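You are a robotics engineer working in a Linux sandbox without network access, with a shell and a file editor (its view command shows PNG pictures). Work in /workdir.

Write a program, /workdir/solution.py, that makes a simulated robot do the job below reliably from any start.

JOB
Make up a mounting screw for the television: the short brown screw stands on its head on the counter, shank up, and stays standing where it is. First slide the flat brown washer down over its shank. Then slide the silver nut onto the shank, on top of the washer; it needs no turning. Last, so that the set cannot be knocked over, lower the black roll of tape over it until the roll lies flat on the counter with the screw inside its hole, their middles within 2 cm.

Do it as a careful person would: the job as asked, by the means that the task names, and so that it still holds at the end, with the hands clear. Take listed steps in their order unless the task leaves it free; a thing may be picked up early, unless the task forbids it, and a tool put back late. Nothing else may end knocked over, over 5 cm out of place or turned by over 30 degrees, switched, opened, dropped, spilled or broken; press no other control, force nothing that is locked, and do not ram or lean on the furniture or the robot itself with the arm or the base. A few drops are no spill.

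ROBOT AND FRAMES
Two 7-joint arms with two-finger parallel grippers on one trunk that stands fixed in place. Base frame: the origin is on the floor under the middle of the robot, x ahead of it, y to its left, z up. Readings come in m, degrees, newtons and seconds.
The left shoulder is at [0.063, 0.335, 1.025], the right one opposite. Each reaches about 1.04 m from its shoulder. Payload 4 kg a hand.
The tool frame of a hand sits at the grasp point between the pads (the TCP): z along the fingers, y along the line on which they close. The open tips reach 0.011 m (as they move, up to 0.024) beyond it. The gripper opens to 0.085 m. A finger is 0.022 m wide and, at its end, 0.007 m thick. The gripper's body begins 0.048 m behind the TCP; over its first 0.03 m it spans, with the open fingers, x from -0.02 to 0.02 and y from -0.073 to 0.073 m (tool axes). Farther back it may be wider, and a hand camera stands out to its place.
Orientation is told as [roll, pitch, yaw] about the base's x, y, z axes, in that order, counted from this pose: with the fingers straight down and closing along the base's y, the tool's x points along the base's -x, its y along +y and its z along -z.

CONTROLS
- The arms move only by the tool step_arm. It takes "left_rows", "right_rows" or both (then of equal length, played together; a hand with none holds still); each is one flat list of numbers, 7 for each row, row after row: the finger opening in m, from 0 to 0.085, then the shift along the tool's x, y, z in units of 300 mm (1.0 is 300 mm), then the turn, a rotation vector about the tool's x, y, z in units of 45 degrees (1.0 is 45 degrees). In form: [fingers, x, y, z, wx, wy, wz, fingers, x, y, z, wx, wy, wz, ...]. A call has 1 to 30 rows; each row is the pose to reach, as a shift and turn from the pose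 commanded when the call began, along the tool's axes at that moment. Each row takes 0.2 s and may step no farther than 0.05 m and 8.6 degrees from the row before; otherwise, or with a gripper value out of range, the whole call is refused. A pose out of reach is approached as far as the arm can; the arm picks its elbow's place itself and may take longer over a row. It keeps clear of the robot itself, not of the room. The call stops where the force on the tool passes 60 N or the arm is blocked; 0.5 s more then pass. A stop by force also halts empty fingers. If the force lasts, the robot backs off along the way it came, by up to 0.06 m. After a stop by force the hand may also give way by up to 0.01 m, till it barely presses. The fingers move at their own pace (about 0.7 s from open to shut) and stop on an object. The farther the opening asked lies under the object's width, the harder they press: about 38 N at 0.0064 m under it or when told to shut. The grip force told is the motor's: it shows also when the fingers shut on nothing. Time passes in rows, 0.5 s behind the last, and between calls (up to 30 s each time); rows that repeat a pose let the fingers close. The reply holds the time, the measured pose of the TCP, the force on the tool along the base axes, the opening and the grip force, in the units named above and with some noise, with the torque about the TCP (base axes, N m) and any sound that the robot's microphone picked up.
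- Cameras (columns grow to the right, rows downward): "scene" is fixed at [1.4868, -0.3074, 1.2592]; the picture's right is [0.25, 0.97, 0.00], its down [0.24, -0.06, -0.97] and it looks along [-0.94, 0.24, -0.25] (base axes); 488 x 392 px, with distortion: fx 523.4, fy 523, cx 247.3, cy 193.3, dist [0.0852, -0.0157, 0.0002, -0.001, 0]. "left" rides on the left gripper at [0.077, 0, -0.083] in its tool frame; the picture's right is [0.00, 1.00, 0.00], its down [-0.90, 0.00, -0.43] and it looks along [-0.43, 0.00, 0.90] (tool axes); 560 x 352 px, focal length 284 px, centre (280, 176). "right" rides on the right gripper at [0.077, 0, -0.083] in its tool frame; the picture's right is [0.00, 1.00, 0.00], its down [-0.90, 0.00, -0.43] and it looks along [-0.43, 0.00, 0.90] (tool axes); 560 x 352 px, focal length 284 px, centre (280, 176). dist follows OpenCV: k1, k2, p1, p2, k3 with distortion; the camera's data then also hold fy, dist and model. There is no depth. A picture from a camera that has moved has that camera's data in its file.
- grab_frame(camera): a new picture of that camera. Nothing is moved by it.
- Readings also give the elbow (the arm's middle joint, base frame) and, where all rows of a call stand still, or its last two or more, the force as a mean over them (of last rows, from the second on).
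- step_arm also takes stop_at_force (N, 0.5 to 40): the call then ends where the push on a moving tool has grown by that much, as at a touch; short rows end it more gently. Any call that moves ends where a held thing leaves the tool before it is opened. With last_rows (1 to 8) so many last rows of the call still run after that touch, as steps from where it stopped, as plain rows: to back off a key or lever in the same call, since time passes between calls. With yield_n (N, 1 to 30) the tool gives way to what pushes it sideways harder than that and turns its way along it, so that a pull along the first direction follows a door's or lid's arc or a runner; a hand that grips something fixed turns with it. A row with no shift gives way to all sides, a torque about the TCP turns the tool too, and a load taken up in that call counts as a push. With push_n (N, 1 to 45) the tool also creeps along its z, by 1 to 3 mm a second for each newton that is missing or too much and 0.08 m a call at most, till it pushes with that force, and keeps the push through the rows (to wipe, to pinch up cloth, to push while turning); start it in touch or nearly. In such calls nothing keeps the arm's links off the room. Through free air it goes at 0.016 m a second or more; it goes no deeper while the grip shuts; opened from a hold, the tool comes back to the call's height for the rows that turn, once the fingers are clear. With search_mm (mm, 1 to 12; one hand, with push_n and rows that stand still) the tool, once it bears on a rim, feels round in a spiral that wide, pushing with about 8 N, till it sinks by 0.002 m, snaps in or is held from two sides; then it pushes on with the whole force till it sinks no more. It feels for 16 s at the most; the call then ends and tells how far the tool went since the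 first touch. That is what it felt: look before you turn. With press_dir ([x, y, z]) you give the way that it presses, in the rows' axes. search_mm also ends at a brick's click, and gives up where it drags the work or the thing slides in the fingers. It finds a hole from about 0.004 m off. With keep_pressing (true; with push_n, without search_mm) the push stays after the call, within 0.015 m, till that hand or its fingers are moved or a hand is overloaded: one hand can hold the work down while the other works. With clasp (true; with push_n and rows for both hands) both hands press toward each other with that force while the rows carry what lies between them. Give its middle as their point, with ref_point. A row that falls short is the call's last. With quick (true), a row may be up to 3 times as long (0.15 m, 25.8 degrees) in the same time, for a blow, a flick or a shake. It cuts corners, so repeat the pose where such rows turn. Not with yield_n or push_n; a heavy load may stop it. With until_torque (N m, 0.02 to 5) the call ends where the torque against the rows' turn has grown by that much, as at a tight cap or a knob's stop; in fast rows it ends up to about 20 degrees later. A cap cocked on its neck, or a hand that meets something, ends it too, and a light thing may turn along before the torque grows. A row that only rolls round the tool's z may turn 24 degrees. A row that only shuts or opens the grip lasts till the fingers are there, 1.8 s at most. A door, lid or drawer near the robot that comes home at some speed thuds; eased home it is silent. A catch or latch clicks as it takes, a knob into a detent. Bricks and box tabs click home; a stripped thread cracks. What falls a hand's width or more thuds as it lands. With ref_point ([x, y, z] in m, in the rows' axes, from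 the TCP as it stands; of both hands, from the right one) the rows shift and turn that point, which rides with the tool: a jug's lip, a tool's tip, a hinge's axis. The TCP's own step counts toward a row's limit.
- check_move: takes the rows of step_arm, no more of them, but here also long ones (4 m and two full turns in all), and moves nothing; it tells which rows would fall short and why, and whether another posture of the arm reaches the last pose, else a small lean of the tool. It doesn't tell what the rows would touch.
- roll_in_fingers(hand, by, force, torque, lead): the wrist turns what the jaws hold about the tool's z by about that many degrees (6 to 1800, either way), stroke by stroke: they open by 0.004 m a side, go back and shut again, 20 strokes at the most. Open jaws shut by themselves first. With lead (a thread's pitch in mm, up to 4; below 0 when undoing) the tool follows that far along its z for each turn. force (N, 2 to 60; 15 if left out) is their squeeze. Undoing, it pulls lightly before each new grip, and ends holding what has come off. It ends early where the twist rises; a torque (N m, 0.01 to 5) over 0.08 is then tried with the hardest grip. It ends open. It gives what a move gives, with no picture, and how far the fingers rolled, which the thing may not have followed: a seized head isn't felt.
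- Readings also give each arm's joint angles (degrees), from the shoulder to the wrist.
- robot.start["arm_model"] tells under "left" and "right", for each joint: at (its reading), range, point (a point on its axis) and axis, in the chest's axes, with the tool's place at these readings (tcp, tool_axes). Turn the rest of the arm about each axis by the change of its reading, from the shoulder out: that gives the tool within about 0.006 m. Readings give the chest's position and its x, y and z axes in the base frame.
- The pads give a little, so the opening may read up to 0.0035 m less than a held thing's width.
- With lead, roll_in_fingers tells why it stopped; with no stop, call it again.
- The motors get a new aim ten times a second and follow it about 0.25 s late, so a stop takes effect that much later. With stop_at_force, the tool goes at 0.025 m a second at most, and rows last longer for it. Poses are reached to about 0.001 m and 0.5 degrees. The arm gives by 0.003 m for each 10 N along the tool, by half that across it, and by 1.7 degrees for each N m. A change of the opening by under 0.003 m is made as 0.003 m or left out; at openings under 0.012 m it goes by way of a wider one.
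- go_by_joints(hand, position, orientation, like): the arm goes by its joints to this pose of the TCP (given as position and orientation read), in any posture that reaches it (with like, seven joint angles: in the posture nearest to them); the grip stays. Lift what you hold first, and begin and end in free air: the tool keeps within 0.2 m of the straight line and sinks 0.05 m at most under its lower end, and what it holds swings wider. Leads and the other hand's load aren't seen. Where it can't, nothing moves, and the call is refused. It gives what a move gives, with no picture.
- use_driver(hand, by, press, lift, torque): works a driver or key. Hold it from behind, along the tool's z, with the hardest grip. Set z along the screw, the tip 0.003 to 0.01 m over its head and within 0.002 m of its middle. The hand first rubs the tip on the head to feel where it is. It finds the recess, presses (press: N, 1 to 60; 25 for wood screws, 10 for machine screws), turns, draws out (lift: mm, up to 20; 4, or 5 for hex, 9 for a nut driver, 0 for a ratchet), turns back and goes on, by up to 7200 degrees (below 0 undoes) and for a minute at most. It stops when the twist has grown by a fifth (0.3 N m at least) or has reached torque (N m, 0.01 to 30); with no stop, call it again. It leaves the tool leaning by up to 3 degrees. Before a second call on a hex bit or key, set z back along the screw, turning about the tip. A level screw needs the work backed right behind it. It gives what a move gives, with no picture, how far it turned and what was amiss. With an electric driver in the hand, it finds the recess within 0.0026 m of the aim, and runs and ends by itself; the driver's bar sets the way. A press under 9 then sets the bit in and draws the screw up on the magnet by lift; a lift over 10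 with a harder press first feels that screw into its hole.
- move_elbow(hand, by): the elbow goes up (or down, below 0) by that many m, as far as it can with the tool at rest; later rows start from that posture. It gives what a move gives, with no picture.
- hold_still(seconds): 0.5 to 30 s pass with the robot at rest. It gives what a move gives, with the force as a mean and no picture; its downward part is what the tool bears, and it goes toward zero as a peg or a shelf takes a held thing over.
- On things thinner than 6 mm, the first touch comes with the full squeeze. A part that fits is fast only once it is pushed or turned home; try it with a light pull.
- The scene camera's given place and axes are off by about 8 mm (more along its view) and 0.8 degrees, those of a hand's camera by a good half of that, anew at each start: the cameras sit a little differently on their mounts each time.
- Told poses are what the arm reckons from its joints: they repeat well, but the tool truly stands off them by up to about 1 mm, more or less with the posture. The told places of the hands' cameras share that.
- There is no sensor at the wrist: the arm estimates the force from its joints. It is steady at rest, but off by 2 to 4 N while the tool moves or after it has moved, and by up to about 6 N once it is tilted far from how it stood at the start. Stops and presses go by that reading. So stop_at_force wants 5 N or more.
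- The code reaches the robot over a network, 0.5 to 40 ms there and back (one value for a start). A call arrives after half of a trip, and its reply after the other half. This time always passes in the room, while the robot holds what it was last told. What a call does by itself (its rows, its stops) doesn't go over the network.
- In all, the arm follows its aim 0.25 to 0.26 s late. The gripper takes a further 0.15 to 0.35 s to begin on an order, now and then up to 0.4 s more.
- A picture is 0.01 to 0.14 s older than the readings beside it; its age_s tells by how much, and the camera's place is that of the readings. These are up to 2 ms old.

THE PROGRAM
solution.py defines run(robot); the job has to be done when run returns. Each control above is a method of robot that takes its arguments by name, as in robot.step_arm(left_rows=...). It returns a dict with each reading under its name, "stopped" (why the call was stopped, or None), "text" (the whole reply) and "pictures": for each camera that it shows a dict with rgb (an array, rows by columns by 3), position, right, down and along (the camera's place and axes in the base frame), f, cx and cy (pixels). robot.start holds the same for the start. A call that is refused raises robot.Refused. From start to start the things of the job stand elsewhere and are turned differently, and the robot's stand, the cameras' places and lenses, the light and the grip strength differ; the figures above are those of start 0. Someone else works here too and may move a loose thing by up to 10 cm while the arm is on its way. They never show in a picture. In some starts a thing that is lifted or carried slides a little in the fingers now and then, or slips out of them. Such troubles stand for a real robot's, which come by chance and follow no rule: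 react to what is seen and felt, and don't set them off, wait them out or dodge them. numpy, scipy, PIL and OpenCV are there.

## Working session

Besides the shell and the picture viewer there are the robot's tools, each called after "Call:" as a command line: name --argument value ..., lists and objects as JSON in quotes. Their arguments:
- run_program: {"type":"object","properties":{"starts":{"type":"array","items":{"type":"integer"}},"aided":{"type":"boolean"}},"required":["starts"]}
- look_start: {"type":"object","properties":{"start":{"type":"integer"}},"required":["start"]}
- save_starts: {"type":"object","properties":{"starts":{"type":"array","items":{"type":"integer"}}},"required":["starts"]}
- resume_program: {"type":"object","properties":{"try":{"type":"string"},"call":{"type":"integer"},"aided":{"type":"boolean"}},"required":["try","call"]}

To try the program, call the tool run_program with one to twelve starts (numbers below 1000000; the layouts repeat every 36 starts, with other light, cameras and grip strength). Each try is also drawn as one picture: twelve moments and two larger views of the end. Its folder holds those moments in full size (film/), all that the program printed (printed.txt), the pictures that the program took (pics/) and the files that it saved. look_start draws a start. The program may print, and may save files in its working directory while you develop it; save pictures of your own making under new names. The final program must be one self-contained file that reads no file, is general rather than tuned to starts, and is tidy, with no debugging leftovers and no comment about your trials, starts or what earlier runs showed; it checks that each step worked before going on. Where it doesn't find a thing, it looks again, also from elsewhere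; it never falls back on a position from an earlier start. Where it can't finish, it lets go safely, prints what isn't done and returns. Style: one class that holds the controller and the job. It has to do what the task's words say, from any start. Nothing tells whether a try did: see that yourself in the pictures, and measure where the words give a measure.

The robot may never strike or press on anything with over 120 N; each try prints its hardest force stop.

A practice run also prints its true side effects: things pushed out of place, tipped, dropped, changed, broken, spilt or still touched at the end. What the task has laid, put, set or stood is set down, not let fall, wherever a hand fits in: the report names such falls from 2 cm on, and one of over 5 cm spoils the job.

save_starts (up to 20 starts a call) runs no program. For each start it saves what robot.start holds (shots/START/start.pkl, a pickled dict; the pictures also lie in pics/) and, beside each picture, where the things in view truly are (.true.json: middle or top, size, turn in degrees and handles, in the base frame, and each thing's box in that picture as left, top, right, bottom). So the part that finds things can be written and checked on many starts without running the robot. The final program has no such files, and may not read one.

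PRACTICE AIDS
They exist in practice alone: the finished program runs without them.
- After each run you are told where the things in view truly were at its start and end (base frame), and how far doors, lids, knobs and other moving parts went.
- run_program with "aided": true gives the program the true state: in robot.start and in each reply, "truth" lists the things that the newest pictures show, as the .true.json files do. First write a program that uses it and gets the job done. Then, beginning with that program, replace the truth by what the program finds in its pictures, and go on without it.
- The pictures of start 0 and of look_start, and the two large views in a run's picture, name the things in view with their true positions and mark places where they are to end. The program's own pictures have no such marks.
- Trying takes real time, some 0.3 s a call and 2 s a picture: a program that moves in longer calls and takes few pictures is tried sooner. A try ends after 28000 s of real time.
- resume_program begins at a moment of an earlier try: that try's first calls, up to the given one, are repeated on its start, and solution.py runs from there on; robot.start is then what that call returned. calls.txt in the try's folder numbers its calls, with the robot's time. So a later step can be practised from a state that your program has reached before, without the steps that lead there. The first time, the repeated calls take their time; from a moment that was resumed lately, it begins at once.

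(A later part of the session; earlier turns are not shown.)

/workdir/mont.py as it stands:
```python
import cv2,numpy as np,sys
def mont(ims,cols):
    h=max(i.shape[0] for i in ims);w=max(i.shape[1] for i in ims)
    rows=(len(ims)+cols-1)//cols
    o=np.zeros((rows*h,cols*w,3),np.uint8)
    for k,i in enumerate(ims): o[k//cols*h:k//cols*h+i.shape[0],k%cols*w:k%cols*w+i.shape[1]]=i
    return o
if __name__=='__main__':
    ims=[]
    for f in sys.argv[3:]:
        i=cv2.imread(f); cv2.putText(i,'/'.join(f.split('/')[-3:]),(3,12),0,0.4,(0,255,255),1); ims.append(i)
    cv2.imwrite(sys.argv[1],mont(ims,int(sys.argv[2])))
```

View /workdir/view/a.png

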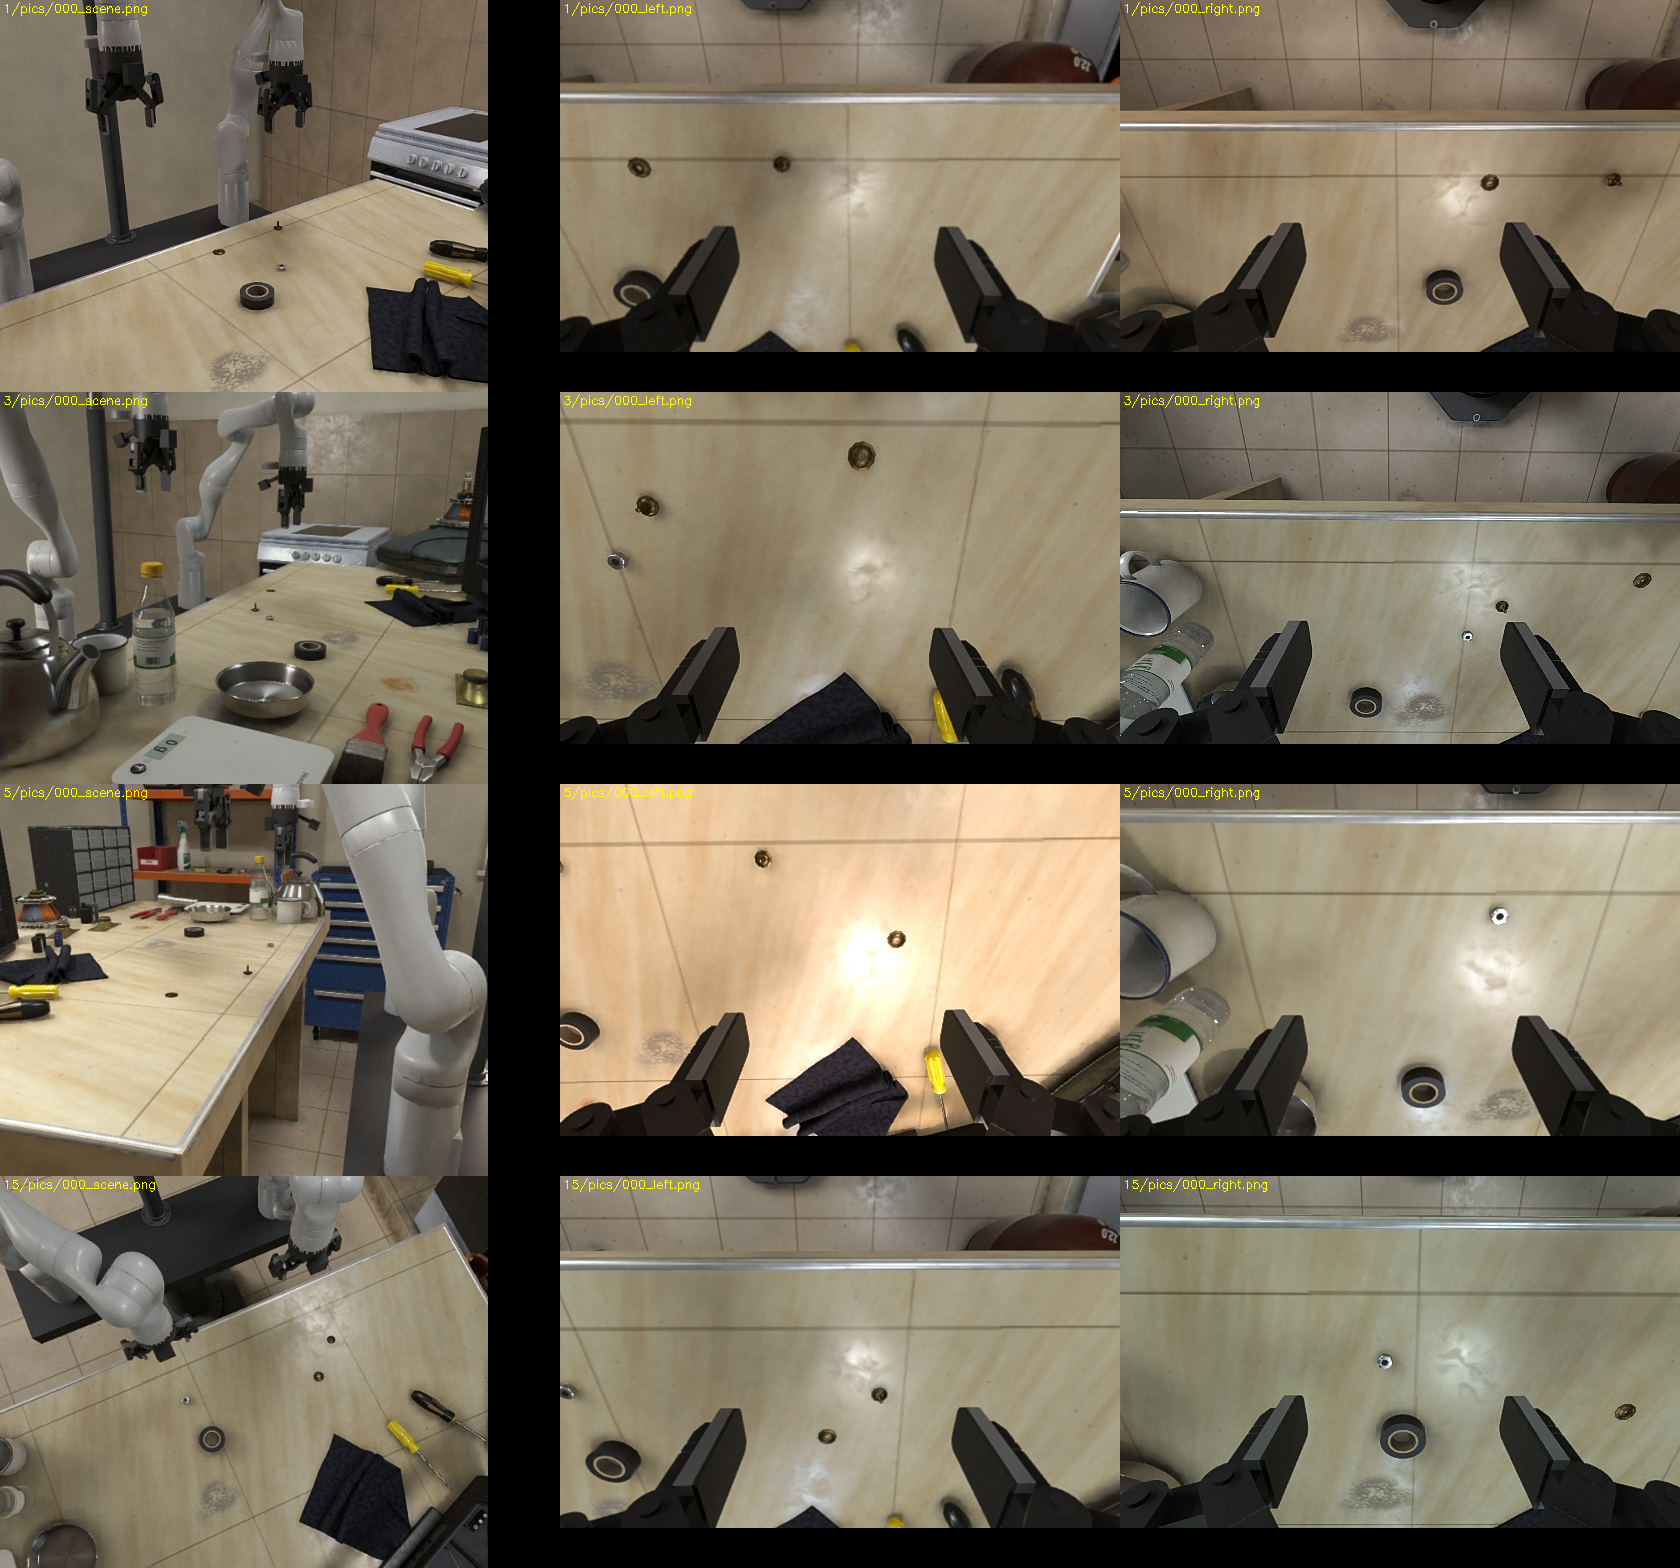

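View /workdir/view/b.png

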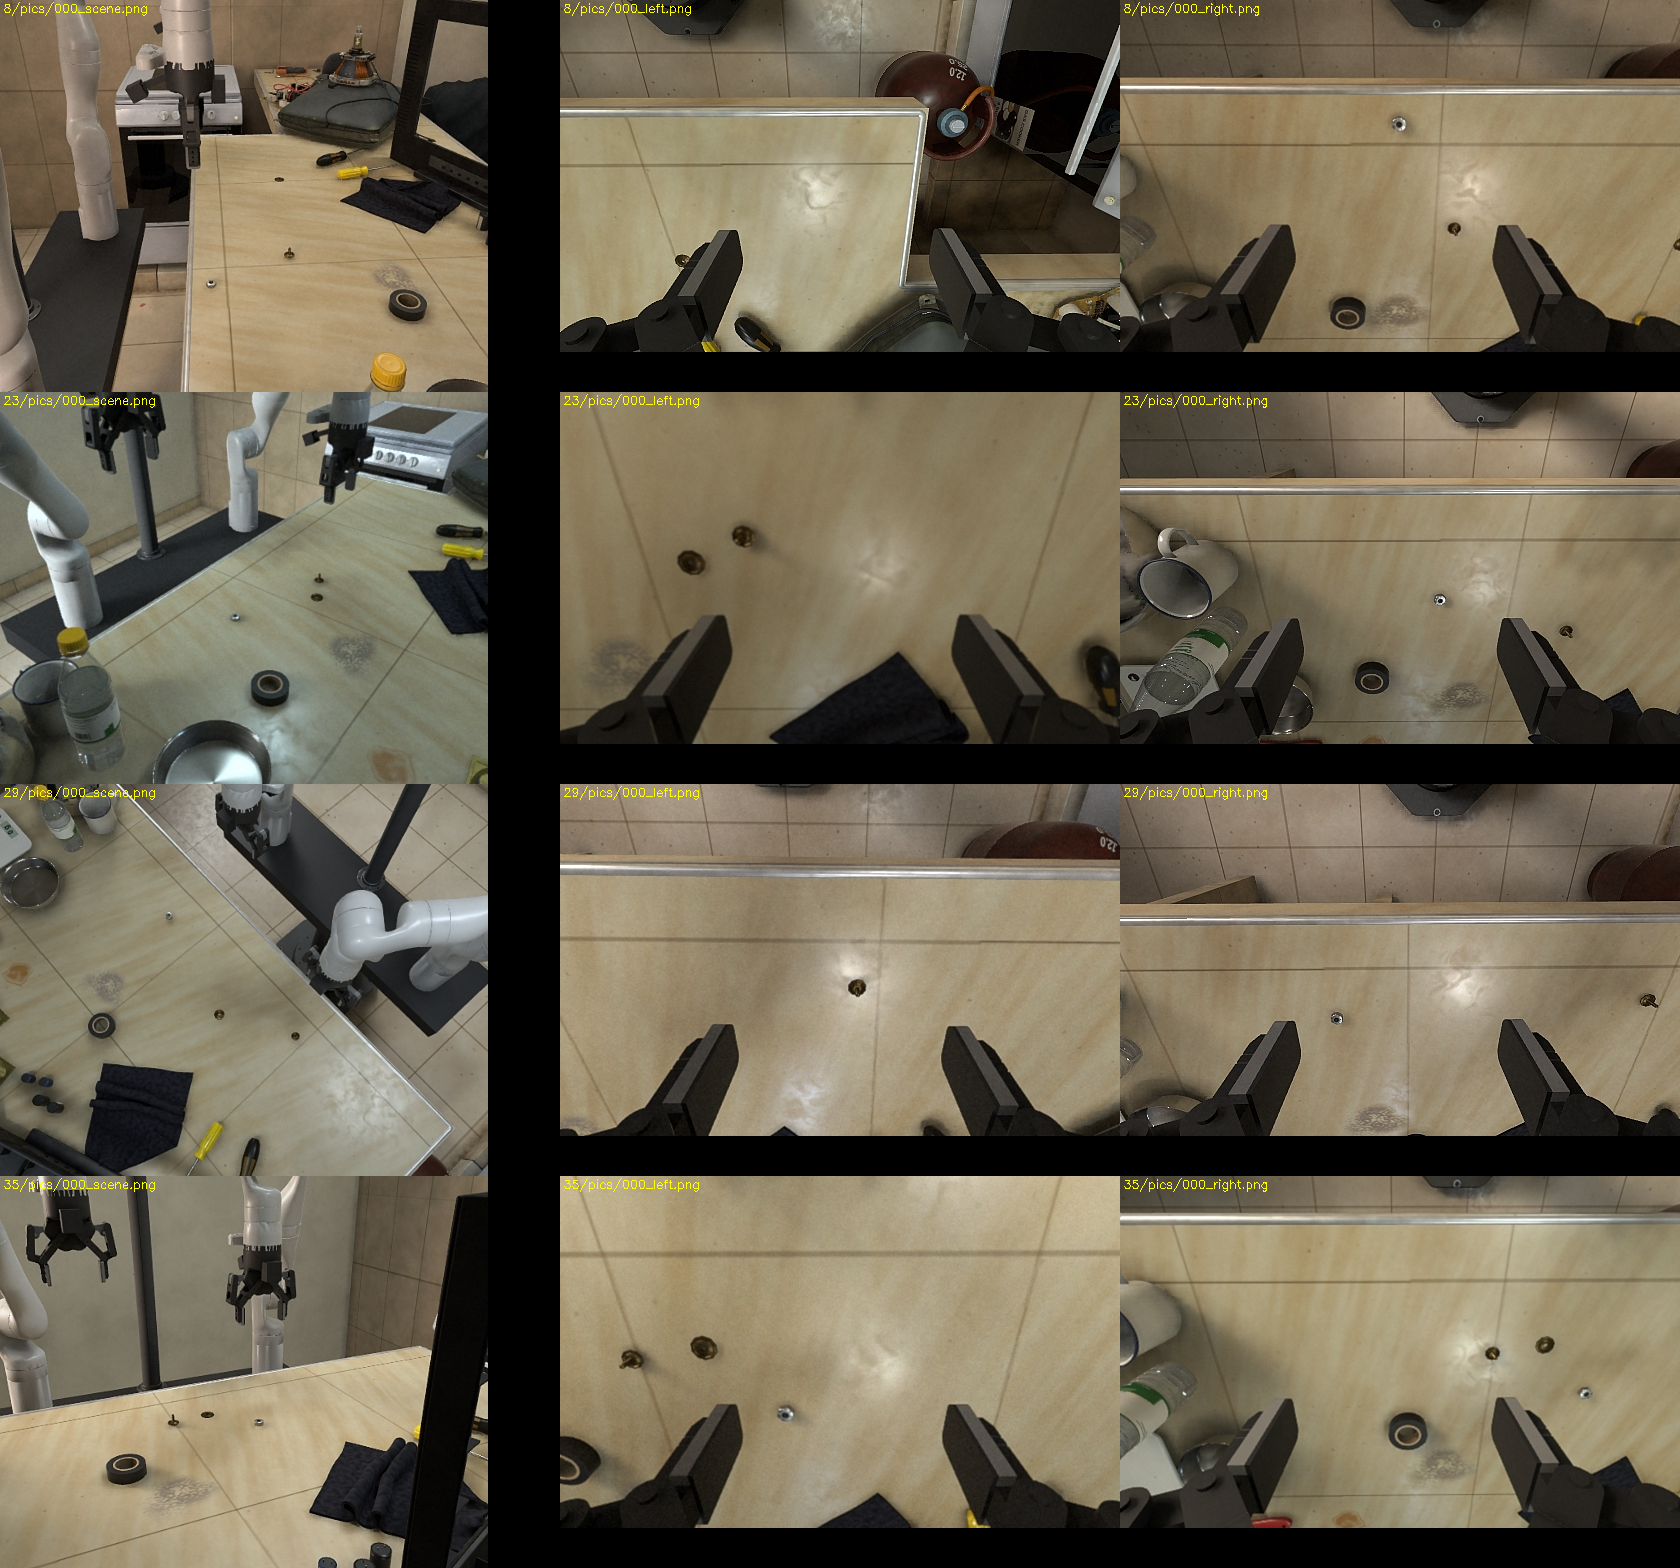

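```bash
cd /workdir; mkdir -p dev; cat > dev/base.py <<'E'
import numpy as np, cv2, pickle, time
from scipy.spatial.transform import Rotation as Rot
R0=np.diag([-1.,1,-1])
def ori2R(o): return Rot.from_euler('xyz',o,degrees=True).as_matrix()@R0
def R2ori(R): return Rot.from_matrix(R@R0.T).as_euler('xyz',degrees=True)
def pose_R(head,tilt=0):
    # head: azimuth from TCP to the camera; tilt: fingers swing towards that azimuth
    return Rot.from_euler('z',head,degrees=True).as_matrix()@Rot.from_euler('y',-tilt,degrees=True).as_matrix()@np.diag([1.,-1,-1])
SH={'left':np.array([.063,.335]),'right':np.array([.063,-.335])}
class Base:
    def __init__(s,robot):
        s.r=robot; s.last=dict(robot.start); s.grip={'left':.085,'right':.085}; s.frames=[]; s.truth={}
        s.up(robot.start)
    def up(s,o):
        s.last.update(o)
        for t in o.get('truth',[]) or []: s.truth[t['name']]=t
        return o
    def p(s,h): return np.array(s.last[h+'_position'])
    def R(s,h): return ori2R(s.last[h+'_orientation'])
    def move(s,h,p=None,R=None,g=None,step=.04,ang=8,**kw):
        p0,Ra=s.p(h),s.R(h)
        p=p0 if p is None else np.array(p,float); R=Ra if R is None else R
        if g is not None: s.grip[h]=g
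        d=Ra.T@(p-p0); w=Rot.from_matrix(Ra.T@R).as_rotvec(degrees=True)
        n=int(max(1,np.ceil(np.linalg.norm(d)/step),np.ceil(np.linalg.norm(w)/ang)))
        n=min(n,30)
        rows=[]
        for i in range(1,n+1): rows+= [s.grip[h],*(d*i/n/.3),*(w*i/n/45)]
        o=s.up(s.r.step_arm(**{h+'_rows':[float(x) for x in rows]},**kw))
        print('move',h,p.round(4),'->',o[h+'_position'],o[h+'_orientation'],'F',o[h+'_wrist_force'],'w',o[h+'_width'],o[h+'_grasp_force'],'j',o[h+'_joint angles'],o['stopped'],list(o['pictures']),o['t'])
        return o
    def snap(s,h,tag=''):
        o=s.up(s.r.grab_frame(camera=h))
        pic=dict(o['pictures'][h]); pic['tag']=tag; pic['hand']=h
        if h!='scene':
            pic['p']=s.p(h); pic['R']=s.R(h); pic['width']=s.last[h+'_width']
        pic['truth']=dict(s.truth)
        s.frames.append(pic); return pic
    def save(s): pickle.dump(s.frames,open('frames.pkl','wb'))
E
cat > dev/e1.py <<'E'
def run(robot):
    b=Base(robot); h='left'
    print(robot.start['truth'])
    T={k:np.array(b.truth[n]['centre']) for k,n in dict(w='tube washer',s='tube screw',n='nut',t='insulating tape').items()}
    o=b.move(h,[.45,.2,1.12],pose_R(-90))
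    print(o['text']); print(o.keys())
    b.move(h,[.5,.2,1.05],pose_R(0))
    o=robot.grab_frame(camera='left'); print(o['text'],o.keys())
    for k in 'swn':
        c=T[k]
        b.move(h,[c[0],c[1],.97],pose_R(0)); b.snap(h,k+'a')
        b.move(h,[c[0]+.0,c[1],.945],pose_R(0)); b.snap(h,k+'b')
        b.move(h,[c[0]-.07,c[1],.93],pose_R(0)); b.snap(h,k+'c')
        b.move(h,[c[0]-.07,c[1],.98],pose_R(0))
    c=T['s']
    b.move(h,[c[0]+.06,c[1]-.02,.97],pose_R(0,-20))
    b.move(h,[c[0]+.03,c[1],.945],pose_R(0,-20)); b.snap(h,'side')
    b.move(h,[c[0],c[1],1.0],pose_R(0))
    # counter touch
    for g in (.085,.07,.04,.03,.02,0.0):
        b.move(h,[.55,.3,.935],pose_R(0),g=g); b.move(h); b.snap(h,'g%.3f'%g)
        o=b.move(h,[.55,.3,.90],step=.005,stop_at_force=6); print(o['text'] if g==.085 else '')
        b.move(h,[.55,.3,.935])
    b.move(h,[.45,.35,1.1],g=.085)
    h='right'; c=T['t']
    b.move(h,[.5,-.25,1.12],pose_R(90))
    b.move(h,[.6,-.25,1.05],pose_R(0,20))
    b.move(h,[c[0],c[1],1.0],pose_R(0,40)); b.snap(h,'ta')
    b.move(h,[c[0],c[1],.95],pose_R(0,40)); b.snap(h,'tb')
    b.move(h,[c[0],c[1],.95],pose_R(0,10)); b.snap(h,'tc')
    b.save()
E
cat dev/base.py dev/e1.py > solution.py
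```

```text
(no output)
```

Call:
run_program --starts '[0]' --aided true

```text
start 0: the program ran to its end; ended at 60 s after 67 calls; force stops 0; side effects: none; picture: runs/003_start0/film.png
truly, at the start (base frame, m): tube washer middle [0.606, 0.117, 0.901], turned 55.0 degrees; tube screw middle [0.501, 0.189, 0.911], turned -90.0 degrees; nut middle [0.489, 0.061, 0.904], turned 131.0 degrees; insulating tape middle [0.743, -0.255, 0.909], turned -43.0 degrees; counter front strip top [0.56, 0.075, 0.9], turned -90.0 degrees
truly, at the end (base frame, m): tube washer middle [0.606, 0.117, 0.901], turned 55.0 degrees; tube screw middle [0.501, 0.189, 0.911], turned -90.0 degrees; nut middle [0.489, 0.061, 0.904], turned 131.0 degrees; insulating tape middle [0.743, -0.255, 0.909], turned -43.0 degrees; counter front strip top [0.56, 0.075, 0.9], turned -90.0 degrees; steel parts dish middle [0.8, -0.5, 0.921], turned -90.0 degrees; enamel mug middle [0.52, -0.555, 0.94], turned -180.0 degrees; dusting brush middle [0.97, -0.55, 0.908], turned -86.0 degrees; medium spare capacitor middle [1.07, -0.045, 0.915], turned 50.0 degrees; large spare capacitor middle [1.1, -0.015, 0.92], turned -20.0 degrees; large spare capacitor middle [1.085, 0.02, 0.92], turned -90.0 degrees
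.3
move left [0.5499 0.3002 0.935 ] -> [0.5499, 0.3001, 0.935] [0.1, 0.1, 179.9] F [0.1, 0.2, -0.1] w 0.0196 0.0 j [21.3, 31.6, 28.4, 88.0, -16.2, 64.4, 10.7] None [] 42.0
move left [0.55 0.3  0.9 ] -> [0.5502, 0.2998, 0.9241] [0.0, 0.0, 179.9] F [0.1, -0.1, 0.6] w 0.0196 0.1 j [21.0, 32.3, 28.0, 88.9, -16.5, 62.8, 11.0] stopped in row 5 (left hand): the force on the tool changed by as much as was asked; the commanded pose now lies on the row's line, as far along as the tool got [] 43.6

move left [0.55  0.3   0.935] -> [0.5497, 0.3009, 0.9354] [0.1, 0.1, 179.9] F [0.0, 0.7, -1.9] w 0.0196 0.1 j [21.0, 31.5, 28.2, 88.0, -16.0, 64.4, 10.7] None [] 44.3
move left [0.55  0.3   0.935] -> [0.5506, 0.2998, 0.9342] [-0.1, -0.4, 180.0] F [0.4, -0.3, -1.4] w 0.0 30.2 j [21.0, 32.0, 28.1, 87.4, -15.9, 65.0, 10.4] None [] 45.6
move left [0.5506 0.2998 0.9342] -> [0.5506, 0.2998, 0.9342] [-0.1, -0.4, 180.0] F [0.4, -0.3, -1.5] w 0.0 30.3 j [21.0, 32.0, 28.1, 87.4, -15.9, 65.0, 10.4] None [] 46.3
move left [0.55 0.3  0.9 ] -> [0.55, 0.2999, 0.9242] [-0.1, -0.4, 180.0] F [0.3, -1.0, 0.2] w 0.0 30.9 j [20.8, 32.6, 27.7, 88.4, -16.2, 63.4, 10.6] stopped in row 4 (left hand): the force on the tool changed by as much as was asked; the commanded pose now lies on the row's line, as far along as the tool got [] 47.7

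move left [0.55  0.3   0.935] -> [0.5501, 0.2999, 0.9345] [-0.1, -0.3, 180.0] F [-1.2, -0.7, -1.4] w 0.0 30.2 j [20.9, 31.9, 27.9, 87.5, -15.7, 64.9, 10.2] None [] 48.5
move left [0.45 0.35 1.1 ] -> [0.4495, 0.3499, 1.1002] [0.0, 0.0, 179.9] F [-0.6, 1.6, -2.2] w 0.0848 0.1 j [21.2, 10.9, 30.5, 85.5, -5.5, 85.1, 9.4] None [] 50.1
move right [ 0.5  -0.25  1.12] -> [0.5003, -0.2503, 1.12] [-0.2, 0.2, -90.3] F [2.3, -0.1, 0.6] w 0.0853 0.1 j [6.2, 18.8, -5.6, 70.2, 1.5, 91.3, 78.3] None [] 53.1
move right [ 0.6  -0.25  1.05] -> [0.5998, -0.2495, 1.0503] [0.3, 20.2, -179.6] F [0.5, 0.2, 0.6] w 0.0853 0.1 j [18.0, 18.9, 10.7, 86.4, -0.5, 55.0, -7.9] None [] 56.1
move right [ 0.743 -0.255  1.   ] -> [0.7431, -0.2557, 0.9994] [0.0, 39.9, -180.0] F [0.3, -0.4, -0.1] w 0.0853 0.0 j [15.4, 30.6, 10.8, 88.3, -0.9, 21.9, -7.3] None [] 57.6
move right [ 0.743 -0.255  0.95 ] -> [0.7434, -0.2546, 0.9508] [0.0, 40.1, -179.9] F [0.4, -0.1, 1.3] w 0.0853 0.0 j [15.3, 34.2, 10.5, 92.4, -1.2, 14.1, -7.7] None [] 58.6
move right [ 0.743 -0.255  0.95 ] -> [0.742, -0.2553, 0.9499] [-0.1, 9.9, -179.9] F [2.0, 0.4, 1.4] w 0.0853 0.0 j [9.0, 49.7, 6.3, 48.0, -4.2, 72.6, -4.2] None [] 60.2
```

```bash
cd /workdir; ls runs/003_start0 runs/003_start0/*/ | head -80; cut -c1-330 runs/003_start0/printed.txt | head -120; head -20 runs/003_start0/calls.txt
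```

```text
runs/003_start0:
calls.txt
film
film.png
frames.pkl
pics
printed.txt
solution.py

runs/003_start0/film/:
00_0s.png
01_6s.png
02_11s.png
03_17s.png
04_23s.png
05_29s.png
06_35s.png
07_40s.png
08_46s.png
09_53s.png
10_59s.png
11_60s.png

runs/003_start0/pics/:
000_left.json
000_left.png
000_right.json
000_right.png
000_scene.json
000_scene.png
004_left.json
004_left.png
006_left.json
006_left.png
008_left.json
008_left.png
010_left.json
010_left.png
014_left.json
014_left.png
016_left.json
016_left.png
018_left.json
018_left.png
021_left.json
021_left.png
023_left.json
023_left.png
026_left.json
026_left.png
030_left.json
030_left.png
035_left.json
035_left.png
041_left.json
041_left.png
046_left.json
046_left.png
052_left.json
052_left.png
058_left.json
058_left.png
064_left.json
064_left.png
072_right.json
072_right.png
075_right.json
075_right.png
077_right.json
077_right.png
[{'name': 'tube washer', 'centre': [0.606, 0.117, 0.901], 'size': [0.026, 0.026, 0.003], 'yaw': 55.0, 'tilt': 0, 'foot_top_z': [0.9, 0.903]}, {'name': 'tube screw', 'centre': [0.501, 0.189, 0.911], 'size': [0.021, 0.021, 0.022], 'yaw': -90.0, 'tilt': 0, 'foot_top_z': [0.9, 0.922]}, {'name': 'nut', 'centre': [0.489, 0.061, 0.904]
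move left [0.45 0.2  1.12] -> [0.4504, 0.2005, 1.1199] [0.2, -0.1, 90.3] F [-0.2, -1.6, -1.1] w 0.0853 0.2 j [27.7, 13.4, 12.7, 77.7, -2.8, 89.5, 74.4] None [] 3.0
t: 3.0
left_position: [0.4504, 0.2005, 1.1199]
left_orientation: [0.2, -0.1, 90.3]
left_wrist_force: [-0.2, -1.6, -1.1]
left_moment: [0.15, -0.07, 0.05]
left_width: 0.0853
left_grasp_force: 0.2
left_joint angles: [27.7, 13.4, 12.7, 77.7, -2.8, 89.5, 74.4]
left_elbow: [0.15, 0.289, 1.434]
right_position: [0.3438, -0.1524, 1.1645]
right_orientation: [0.0, 0.0, 0.0]
right_wrist_force: [0.1, 0.2, 0.2]
right_moment: [-0.01, 0.08, -0.02]
right_width: 0.0853
right_grasp_force: 0.1
right_joint angles: [11.0, 3.9, -22.7, 81.1, 1.5, 95.3, 146.5]
right_elbow: [0.0871, -0.331, 1.4449]
left joints allow a turn about the tool's z of: [100.0, -300.0]
chest position: [-0.0001, 0.0, 1.0247]
chest axes: [[1.0, 0.0, 0.0], [0.0, 1.0, 0.0], [0.0, 0.0, 1.0]]
dict_keys(['stopped', 'text', 't', 'left_position', 'left_orientation', 'left_wrist_force', 'left_moment', 'left_width', 'left_grasp_force', 'left_joint angles', 'left_elbow', 'right_position', 'right_orientation', 'right_wrist_force', 'right_moment', 'right_width', 'right_grasp_force', 'right_joint angles', 'right_elbow', "left
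move left [0.5  0.2  1.05] -> [0.4996, 0.1991, 1.0496] [0.2, 0.2, 179.8] F [-0.5, -0.5, -4.2] w 0.0853 0.0 j [35.8, 21.7, 29.0, 80.9, -10.6, 79.9, -6.4] None [] 5.9
taken dict_keys(['stopped', 'text', 'taken', 'truth', 'pictures'])
move left [0.501 0.189 0.97 ] -> [0.5012, 0.1895, 0.9707] [0.2, 0.0, 179.8] F [-0.2, 0.3, -0.4] w 0.0853 0.1 j [35.6, 25.7, 27.1, 89.9, -12.5, 67.4, -5.8] None [] 7.1
move left [0.501 0.189 0.945] -> [0.5014, 0.1888, 0.9449] [-0.2, 0.0, -179.9] F [0.7, 0.0, -0.1] w 0.0853 0.0 j [36.6, 27.6, 28.3, 92.5, -14.0, 63.5, -4.9] None [] 7.9
move left [0.431 0.189 0.93 ] -> [0.4308, 0.1892, 0.9301] [-0.2, 0.1, -179.9] F [0.4, 0.3, 0.7] w 0.0853 0.1 j [41.9, 20.4, 28.0, 106.7, -11.2, 55.5, -9.1] None [] 8.8
move left [0.431 0.189 0.98 ] -> [0.4309, 0.1886, 0.98] [-0.2, 0.0, -179.9] F [-0.9, -0.3, -2.4] w 0.0853 0.0 j [42.8, 16.7, 28.5, 101.3, -8.6, 64.2, -11.6] None [] 9.8
move left [0.606 0.117 0.97 ] -> [0.6059, 0.1161, 0.9698] [0.2, -0.3, -179.9] F [-0.2, 0.0, -2.1] w 0.0853 0.1 j [33.2, 42.6, 26.4, 60.3, -18.0, 80.9, -10.2] None [] 11.4
move left [0.606 0.117 0.945] -> [0.6057, 0.1177, 0.9453] [0.0, 0.2, 179.9] F [0.0, 0.1, -1.4] w 0.0853 0.0 j [33.6, 43.1, 26.1, 64.1, -18.0, 76.3, -9.4] None [] 12.3
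move left [0.536 0.117 0.93 ] -> [0.5358, 0.1168, 0.9297] [0.2, 0.1, 179.8] F [0.9, -1.1, -0.5] w 0.0853 0.1 j [39.2, 35.4, 25.9, 81.8, -16.2, 66.3, -10.9] None [] 13.4
move left [0.536 0.117 0.98 ] -> [0.536, 0.1175, 0.9798] [0.1, 0.1, 179.8] F [-0.8, 0.4, -1.4] w 0.0853 0.0 j [40.2, 33.0, 28.2, 76.5, -15.6, 74.2, -11.4] None [] 14.4
move left [0.489 0.061 0.97 ] -> [0.4893, 0.0608, 0.9703] [-0.4, 0.1, -179.6] F [0.5, 0.5, -1.0] w 0.0853 0.1 j [48.7, 31.5, 27.5, 80.7, -14.4, 71.4, -20.5] None [] 15.3
move left [0.489 0.061 0.945] -> [0.4895, 0.0605, 0.9449] [0.2, -0.2, 179.8] F [0.4, -0.3, -0.4] w 0.0853 0.0 j [47.9, 32.8, 26.5, 83.3, -15.4, 67.5, -18.9] None [] 16.1
move left [0.419 0.061 0.93 ] -> [0.4189, 0.0614, 0.9306] [0.3, 0.1, 179.8] F [0.1, 0.3, -0.1] w 0.0853 0.0 j [54.6, 26.3, 26.1, 97.2, -13.3, 59.3, -23.8] None [] 17.1
move left [0.419 0.061 0.98 ] -> [0.4188, 0.061, 0.9801] [-0.3, 0.1, -179.7] F [0.7, 1.4, -1.4] w 0.0853 0.2 j [56.6, 23.5, 28.6, 91.6, -11.6, 67.9, -25.9] None [] 18.1
move left [0.561 0.169 0.97 ] -> [0.5613, 0.168, 0.9682] [0.0, -20.3, 179.7] F [1.6, 0.2, -0.4] w 0.0853 0.0 j [23.9, 50.0, 24.5, 49.0, -20.5, 104.2, -5.4] None [] 19.8
move left [0.531 0.189 0.945] -> [0.5307, 0.1893, 0.9458] [0.2, -19.9, -179.7] F [1.5, -1.8, 0.6] w 0.0853 0.1 j [25.9, 45.2, 26.6, 63.7, -19.9, 95.1, -1.5] None [] 20.7
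move left [0.501 0.189 1.   ] -> [0.5007, 0.1884, 1.0006] [0.2, 0.2, 179.7] F [-0.4, -0.9, -1.7] w 0.0853 0.0 j [37.7, 24.3, 30.1, 86.8, -12.7, 72.1, -5.7] None [] 22.0
move left [0.55  0.3   0.935] -> [0.5502, 0.3015, 0.9347] [-0.3, -0.2, -179.7] F [0.8, -0.6, -1.9] w 0.0853 0.0 j [21.5, 32.0, 28.9, 87.6, -16.1, 64.9, 10.4] None [] 23.4
move left [0.5502 0.3015 0.9347] -> [0.5495, 0.3005, 0.9348] [-0.5, -0.2, -179.8] F [-2.0, -0.3, -2.0] w 0.0853 0.0 j [21.8, 31.9, 29.0, 87.8, -15.9, 64.8, 10.2] None [] 24.1
move left [0.55 0.3  0.9 ] -> [0.5502, 0.3001, 0.9111] [-0.4, -0.2, -179.8] F [-0.4, 0.5, -0.1] w 0.0853 0.1 j [22.1, 33.7, 29.5, 89.7, -17.7, 61.5, 11.6] stopped in row 7 (left hand): the force on the tool changed by as much as was asked; the commanded pose now lies on the row's line, as far along as the tool got [] 26.0
t: 26.0
left_position: [0.5502, 0.3001, 0.9111]
left_orientation: [-0.4, -0.2, -179.8]
left_wrist_force: [-0.4, 0.5, -0.1]
left_moment: [0.03, -0.02, 0.01]
left_width: 0.0853
left_grasp_force: 0.1
left_joint angles: [22.1, 33.7, 29.5, 89.7, -17.7, 61.5, 11.6]
left_elbow: [0.281, 0.2471, 1.373]
right_position: [0.3438, -0.1524, 1.1645]
right_orientation: [0.0, 0.0, 0.0]
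right_wrist_force: [1.7, 0.3, 0.0]
right_moment: [-0.04, 0.21, 0.06]
right_width: 0.0853
right_grasp_force: 0.1
right_joint angles: [11.0, 3.9, -22.7, 81.1, 1.5, 95.3, 146.5]
right_elbow: [0.087, -0.331, 1.4449]
left joints allow a turn about the tool's z of: [230.0, -220.0]
chest position: [-0.0001, 0.0, 1.0247]
chest axes: [[1.0, 0.0, 0.0], [0.0, 1.0, 0.0], [0.0, 0.0, 1.0]]
stopped in row 7 (left hand): the force on the tool changed by as much as was asked; the commanded pose now lies on the row's line, as far along as the tool got
move left [0.55  0.3   0.935] -> [0.5496, 0.3007, 0.9354] [-0.5, -0.1, -179.8] F [-0.2, 0.9, -1.7] w 0.0853 0.1 j [22.4, 31.9, 30.0, 87.8, -16.5, 64.9, 10.7] None [] 26.8
move left [0.55  0.3   0.935] -> [0.5505, 0.2997, 0.9342] [0.0, -0.3, -179.8] F [-1.3, 1.2, 0.0] w 0.0704 0.0 j [22.0, 32.2, 29.7, 87.5, -16.9, 65.1, 11.0] None [] 28.0
move left [0.5505 0.2997 0.9342] -> [0.5506, 0.2997, 0.9344] [0.0, -0.3, -179.8] F [-1.4, 1.1, 0.1] w 0.0704 0.1 j [22.0, 32.2, 29.7, 87.5, -16.9, 65.1, 11.0] None [] 28.7
move left [0.55 0.3  0.9 ] -> [0.5503, 0.3004, 0.9178] [0.0, 0.0, -179.7] F [-1.2, 1.0, 2.5] w 0.0648 4.6 j [21.5, 33.0, 29.0, 89.4, -17.4, 62.1, 11.4] stopped in row 6 (left hand): the force on the tool changed by as much as was asked; the commanded pose now lies on the row's line, as far along as the tool got [] 30.6

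move left [0.55  0.3   0.935] -> [0.5499, 0.2992, 0.9326] [0.0, -0.2, 179.8] F [-0.2, -0.4, -0.6] w 0.0708 0.1 j [21.7, 32.1, 29.1, 87.9, -16.6, 64.5, 11.1] None [] 31.3
move left [0.55  0.3   0.935] -> [0.5503, 0.3005, 0.9357] [0.0, -0.2, 179.8] F [0.3, 0.2, -0.9] w 0.0396 0.1 j [21.6, 31.9, 29.2, 87.6, -16.5, 65.0, 11.1] None [] 32.6
move left [0.5503 0.3005 0.9357] -> [0.5502, 0.3005, 0.9356] [0.0, -0.2, 179.8] F [0.5, 0.3, -0.6] w 0.0396 0.1 j [21.6, 31.9, 29.2, 87.6, -16.5, 65.0, 11.1] None [] 33.3
move left [0.55 0.3  0.9 ] -> [0.5505, 0.3, 0.9225] [0.0, -0.2, 179.8] F [-0.7, 1.4, 0.4] w 0.0396 0.1 j [21.3, 32.8, 28.6, 88.7, -16.9, 63.1, 11.4] stopped in row 5 (left hand): the force on the tool changed by as much as was asked; the commanded pose now lies on the row's line, as far along as the tool got [] 34.9

move left [0.55  0.3   0.935] -> [0.5497, 0.2995, 0.9348] [0.0, 0.0, -179.6] F [-0.7, -1.2, -1.2] w 0.0396 0.1 j [21.6, 31.7, 28.9, 88.0, -16.4, 64.5, 10.4] None [] 35.8
move left [0.55  0.3   0.935] -> [0.5499, 0.3001, 0.9351] [0.0, 0.1, 179.9] F [-1.3, -0.7, 0.4] w 0.0295 0.1 j [21.5, 31.7, 28.8, 88.0, -16.3, 64.5, 10.9] None [] 37.0
move left [0.5499 0.3001 0.9351] -> [0.5499, 0.3001, 0.9351] [0.0, 0.0, 179.9] F [-1.4, -0.7, 0.3] w 0.0295 0.1 j [21.5, 31.7, 28.8, 88.0, -16.3, 64.5, 10.9] None [] 37.7
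move left [0.55 0.3  0.9 ] -> [0.55, 0.3, 0.9237] [0.0, 0.0, 179.9] F [-0.9, -0.1, 0.0] w 0.0295 0.2 j [21.1, 32.5, 28.3, 88.9, -16.6, 62.8, 11.2] stopped in row 5 (left hand): the force on the tool changed by as much as was asked; the commanded pose now lies on the row's line, as far along as the tool got [] 39.3

move left [0.55  0.3   0.935] -> [0.5499, 0.3001, 0.935] [0.1, 0.1, 179.9] F [0.1, 0.2, -0.4] w 0.0295 0.1 j [21.3, 31.6, 28.5, 88.0, -16.2, 64.4, 10.7] None [] 40.1
move left [0.55  0.3   0.935] -> [0.5499, 0.3002, 0.935] [0.1, 0.1, 179.9] F [0.2, 0.3, -0.2] w 0.0196 0.1 j [21.3, 31.6, 28.5, 88.0, -16.2, 64.4, 10.7] None [] 41.3
move left [0.5499 0.3002 0.935 ] -> [0.5499, 0.3001, 0.935] [0.1, 0.1, 179.9] F [0.1, 0.2, -0.1] w 0.0196 0.0 j [21.3, 31.6, 28.4, 88.0, -16.2, 64.4, 10.7] None [] 42.0
move left [0.55 0.3  0.9 ] -> [0.5502, 0.2998, 0.9241] [0.0, 0.0, 179.9] F [0.1, -0.1, 0.6] w 0.0196 0.1 j [21.0, 32.3, 28.0, 88.9, -16.5, 62.8, 11.0] stopped in row 5 (left hand): the force on the tool changed by as much as was asked; the commanded pose now lies on the row's line, as far along as the tool got [] 43.6

move left [0.55  0.3   0.935] -> [0.5497, 0.3009, 0.9354] [0.1, 0.1, 179.9] F [0.0, 0.7, -1.9] w 0.0196 0.1 j [21.0, 31.5, 28.2, 88.0, -16.0, 64.4, 10.7] None [] 44.3
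move left [0.55  0.3   0.935] -> [0.5506, 0.2998, 0.9342] [-0.1, -0.4, 180.0] F [0.4, -0.3, -1.4] w 0.0 30.2 j [21.0, 32.0, 28.1, 87.4, -15.9, 65.0, 10.4] None [] 45.6
move left [0.5506 0.2998 0.9342] -> [0.5506, 0.2998, 0.9342] [-0.1, -0.4, 180.0] F [0.4, -0.3, -1.5] w 0.0 30.3 j [21.0, 32.0, 28.1, 87.4, -15.9, 65.0, 10.4] None [] 46.3
move left [0.55 0.3  0.9 ] -> [0.55, 0.2999, 0.9242] [-0.1, -0.4, 180.0] F [0.3, -1.0, 0.2] w 0.0 30.9 j [20.8, 32.6, 27.7, 88.4, -16.2, 63.4, 10.6] stopped in row 4 (left hand): the force on the tool changed by as much as was asked; the commanded pose now lies on the row's line, as far along as the tool got [] 47.7

move left [0.55  0.3   0.935] -> [0.5501, 0.2999, 0.9345] [-0.1, -0.3, 180.0] F [-1.2, -0.7, -1.4] w 0.0 30.2 j [20.9, 31.9, 27.9, 87.5, -15.7, 64.9, 10.2] None [] 48.5
move left [0.45 0.35 1.1 ] -> [0.4495, 0.3499, 1.1002] [0.0, 0.0, 179.9] F [-0.6, 1.6, -2.2] w 0.0848 0.1 j [21.2, 10.9, 30.5, 85.5, -5.5, 85.1, 9.4] None [] 50.1
move right [ 0.5  -0.25  1.12] -> [0.5003, -0.2503, 1.12] [-0.2, 0.2, -90.3] F [2.3, -0.1, 0.6] w 0.0853 0.1 j [6.2, 18.8, -5.6, 70.2, 1.5, 91.3, 78.3] None [] 53.1
move right [ 0.6  -0.25  1.05] -> [0.5998, -0.2495, 1.0503] [0.3, 20.2, -179.6] F [0.5, 0.2, 0.6] w 0.0853 0.1 j [18.0, 18.9, 10.7, 86.4, -0.5, 55.0, -7.9] None [] 56.1
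move right [ 0.743 -0.255  1.   ] -> [0.7431, -0.2557, 0.9994] [0.0, 39.9, -180.0] F [0.3, -0.4, -0.1] w 0.0853 0.0 j [15.4, 30.6, 10.8, 88.3, -0.9, 21.9, -7.3] None [] 57.6
move right [ 0.743 -0.255  0.95 ] -> [0.7434, -0.2546, 0.9508] [0.0, 40.1, -179.9] F [0.4, -0.1, 1.3] w 0.0853 0.0 j [15.3, 34.2, 10.5, 92.4, -1.2, 14.1, -7.7] None [] 58.6
move right [ 0.743 -0.255  0.95 ] -> [0.742, -0.2553, 0.9499] [-0.1, 9.9, -179.9] F [2.0, 0.4, 1.4] w 0.0853 0.0 j [9.0, 49.7, 6.3, 48.0, -4.2, 72.6, -4.2] None [] 60.2
1 3.0 s step_arm
2 5.9 s step_arm
3 5.9 s grab_frame
4 7.1 s step_arm
5 7.1 s grab_frame
6 7.9 s step_arm
7 7.9 s grab_frame
8 8.8 s step_arm
9 8.9 s grab_frame
10 9.8 s step_arm
11 11.4 s step_arm
12 11.4 s grab_frame
13 12.3 s step_arm
14 12.3 s grab_frame
15 13.4 s step_arm
16 13.4 s grab_frame
17 14.4 s step_arm
18 15.3 s step_arm
19 15.3 s grab_frame
20 16.1 s step_arm
```

```bash
cd /workdir; P=runs/003_start0/pics; python3 mont.py view/a.png 3 $P/0{04,06,08,10,14,16,18,21,23,26,30,52}_left.png $P/07{2,5,7}_right.png
```

```text
(no output)
```

View /workdir/view/a.png

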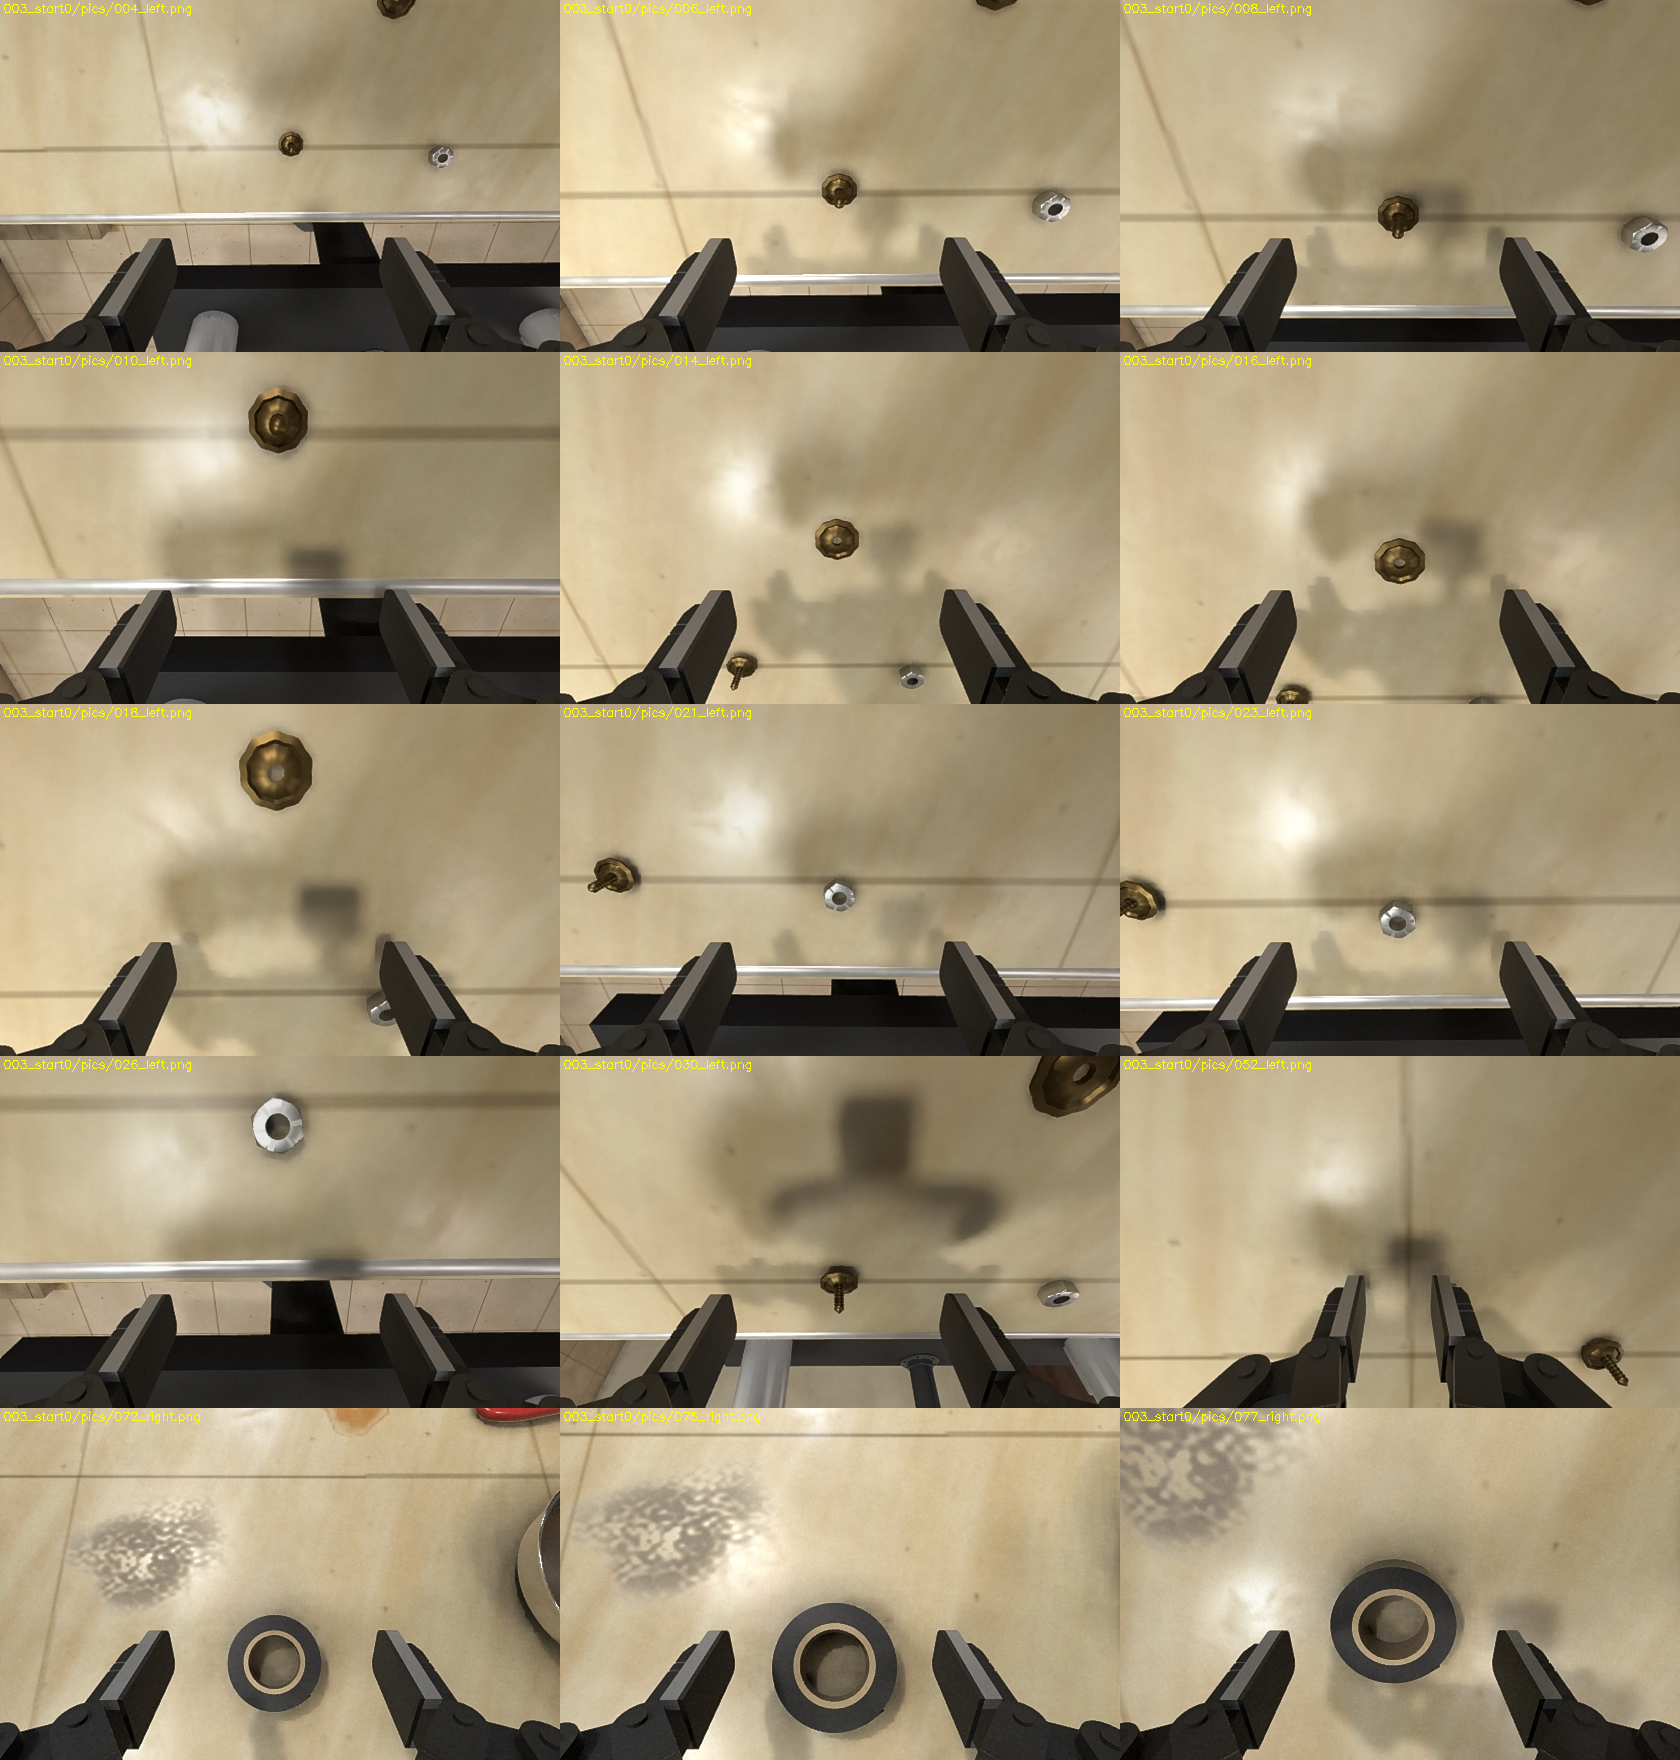

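```bash
cd /workdir; cat > zoom.py <<'E'
import cv2,numpy as np
from mont import mont
def crop(f,u,v,r=50,s=5):
    i=cv2.imread(f) if isinstance(f,str) else f
    M=np.array([[s,0,-(u-r)*s],[0,s,-(v-r)*s]],float)
    return cv2.warpAffine(i,M,(2*r*s,2*r*s),flags=cv2.INTER_CUBIC)
E
python3 -c "
from zoom import *
P='runs/003_start0/pics/'
ims=[crop(P+'010_left.png',278,68),crop(P+'018_left.png',276,66),crop(P+'026_left.png',278,70),crop(P+'008_left.png',278,215,25,10),crop(P+'030_left.png',279,232,25,10),crop(P+'016_left.png',279,209,31,8),crop(P+'052_left.png',486,305,31,8),crop(P+'030_left.png',515,30),crop(P+'023_left.png',278,215,25,10)]
cv2.imwrite('view/a.png',mont(ims,3))"
```

```text
(no output)
```

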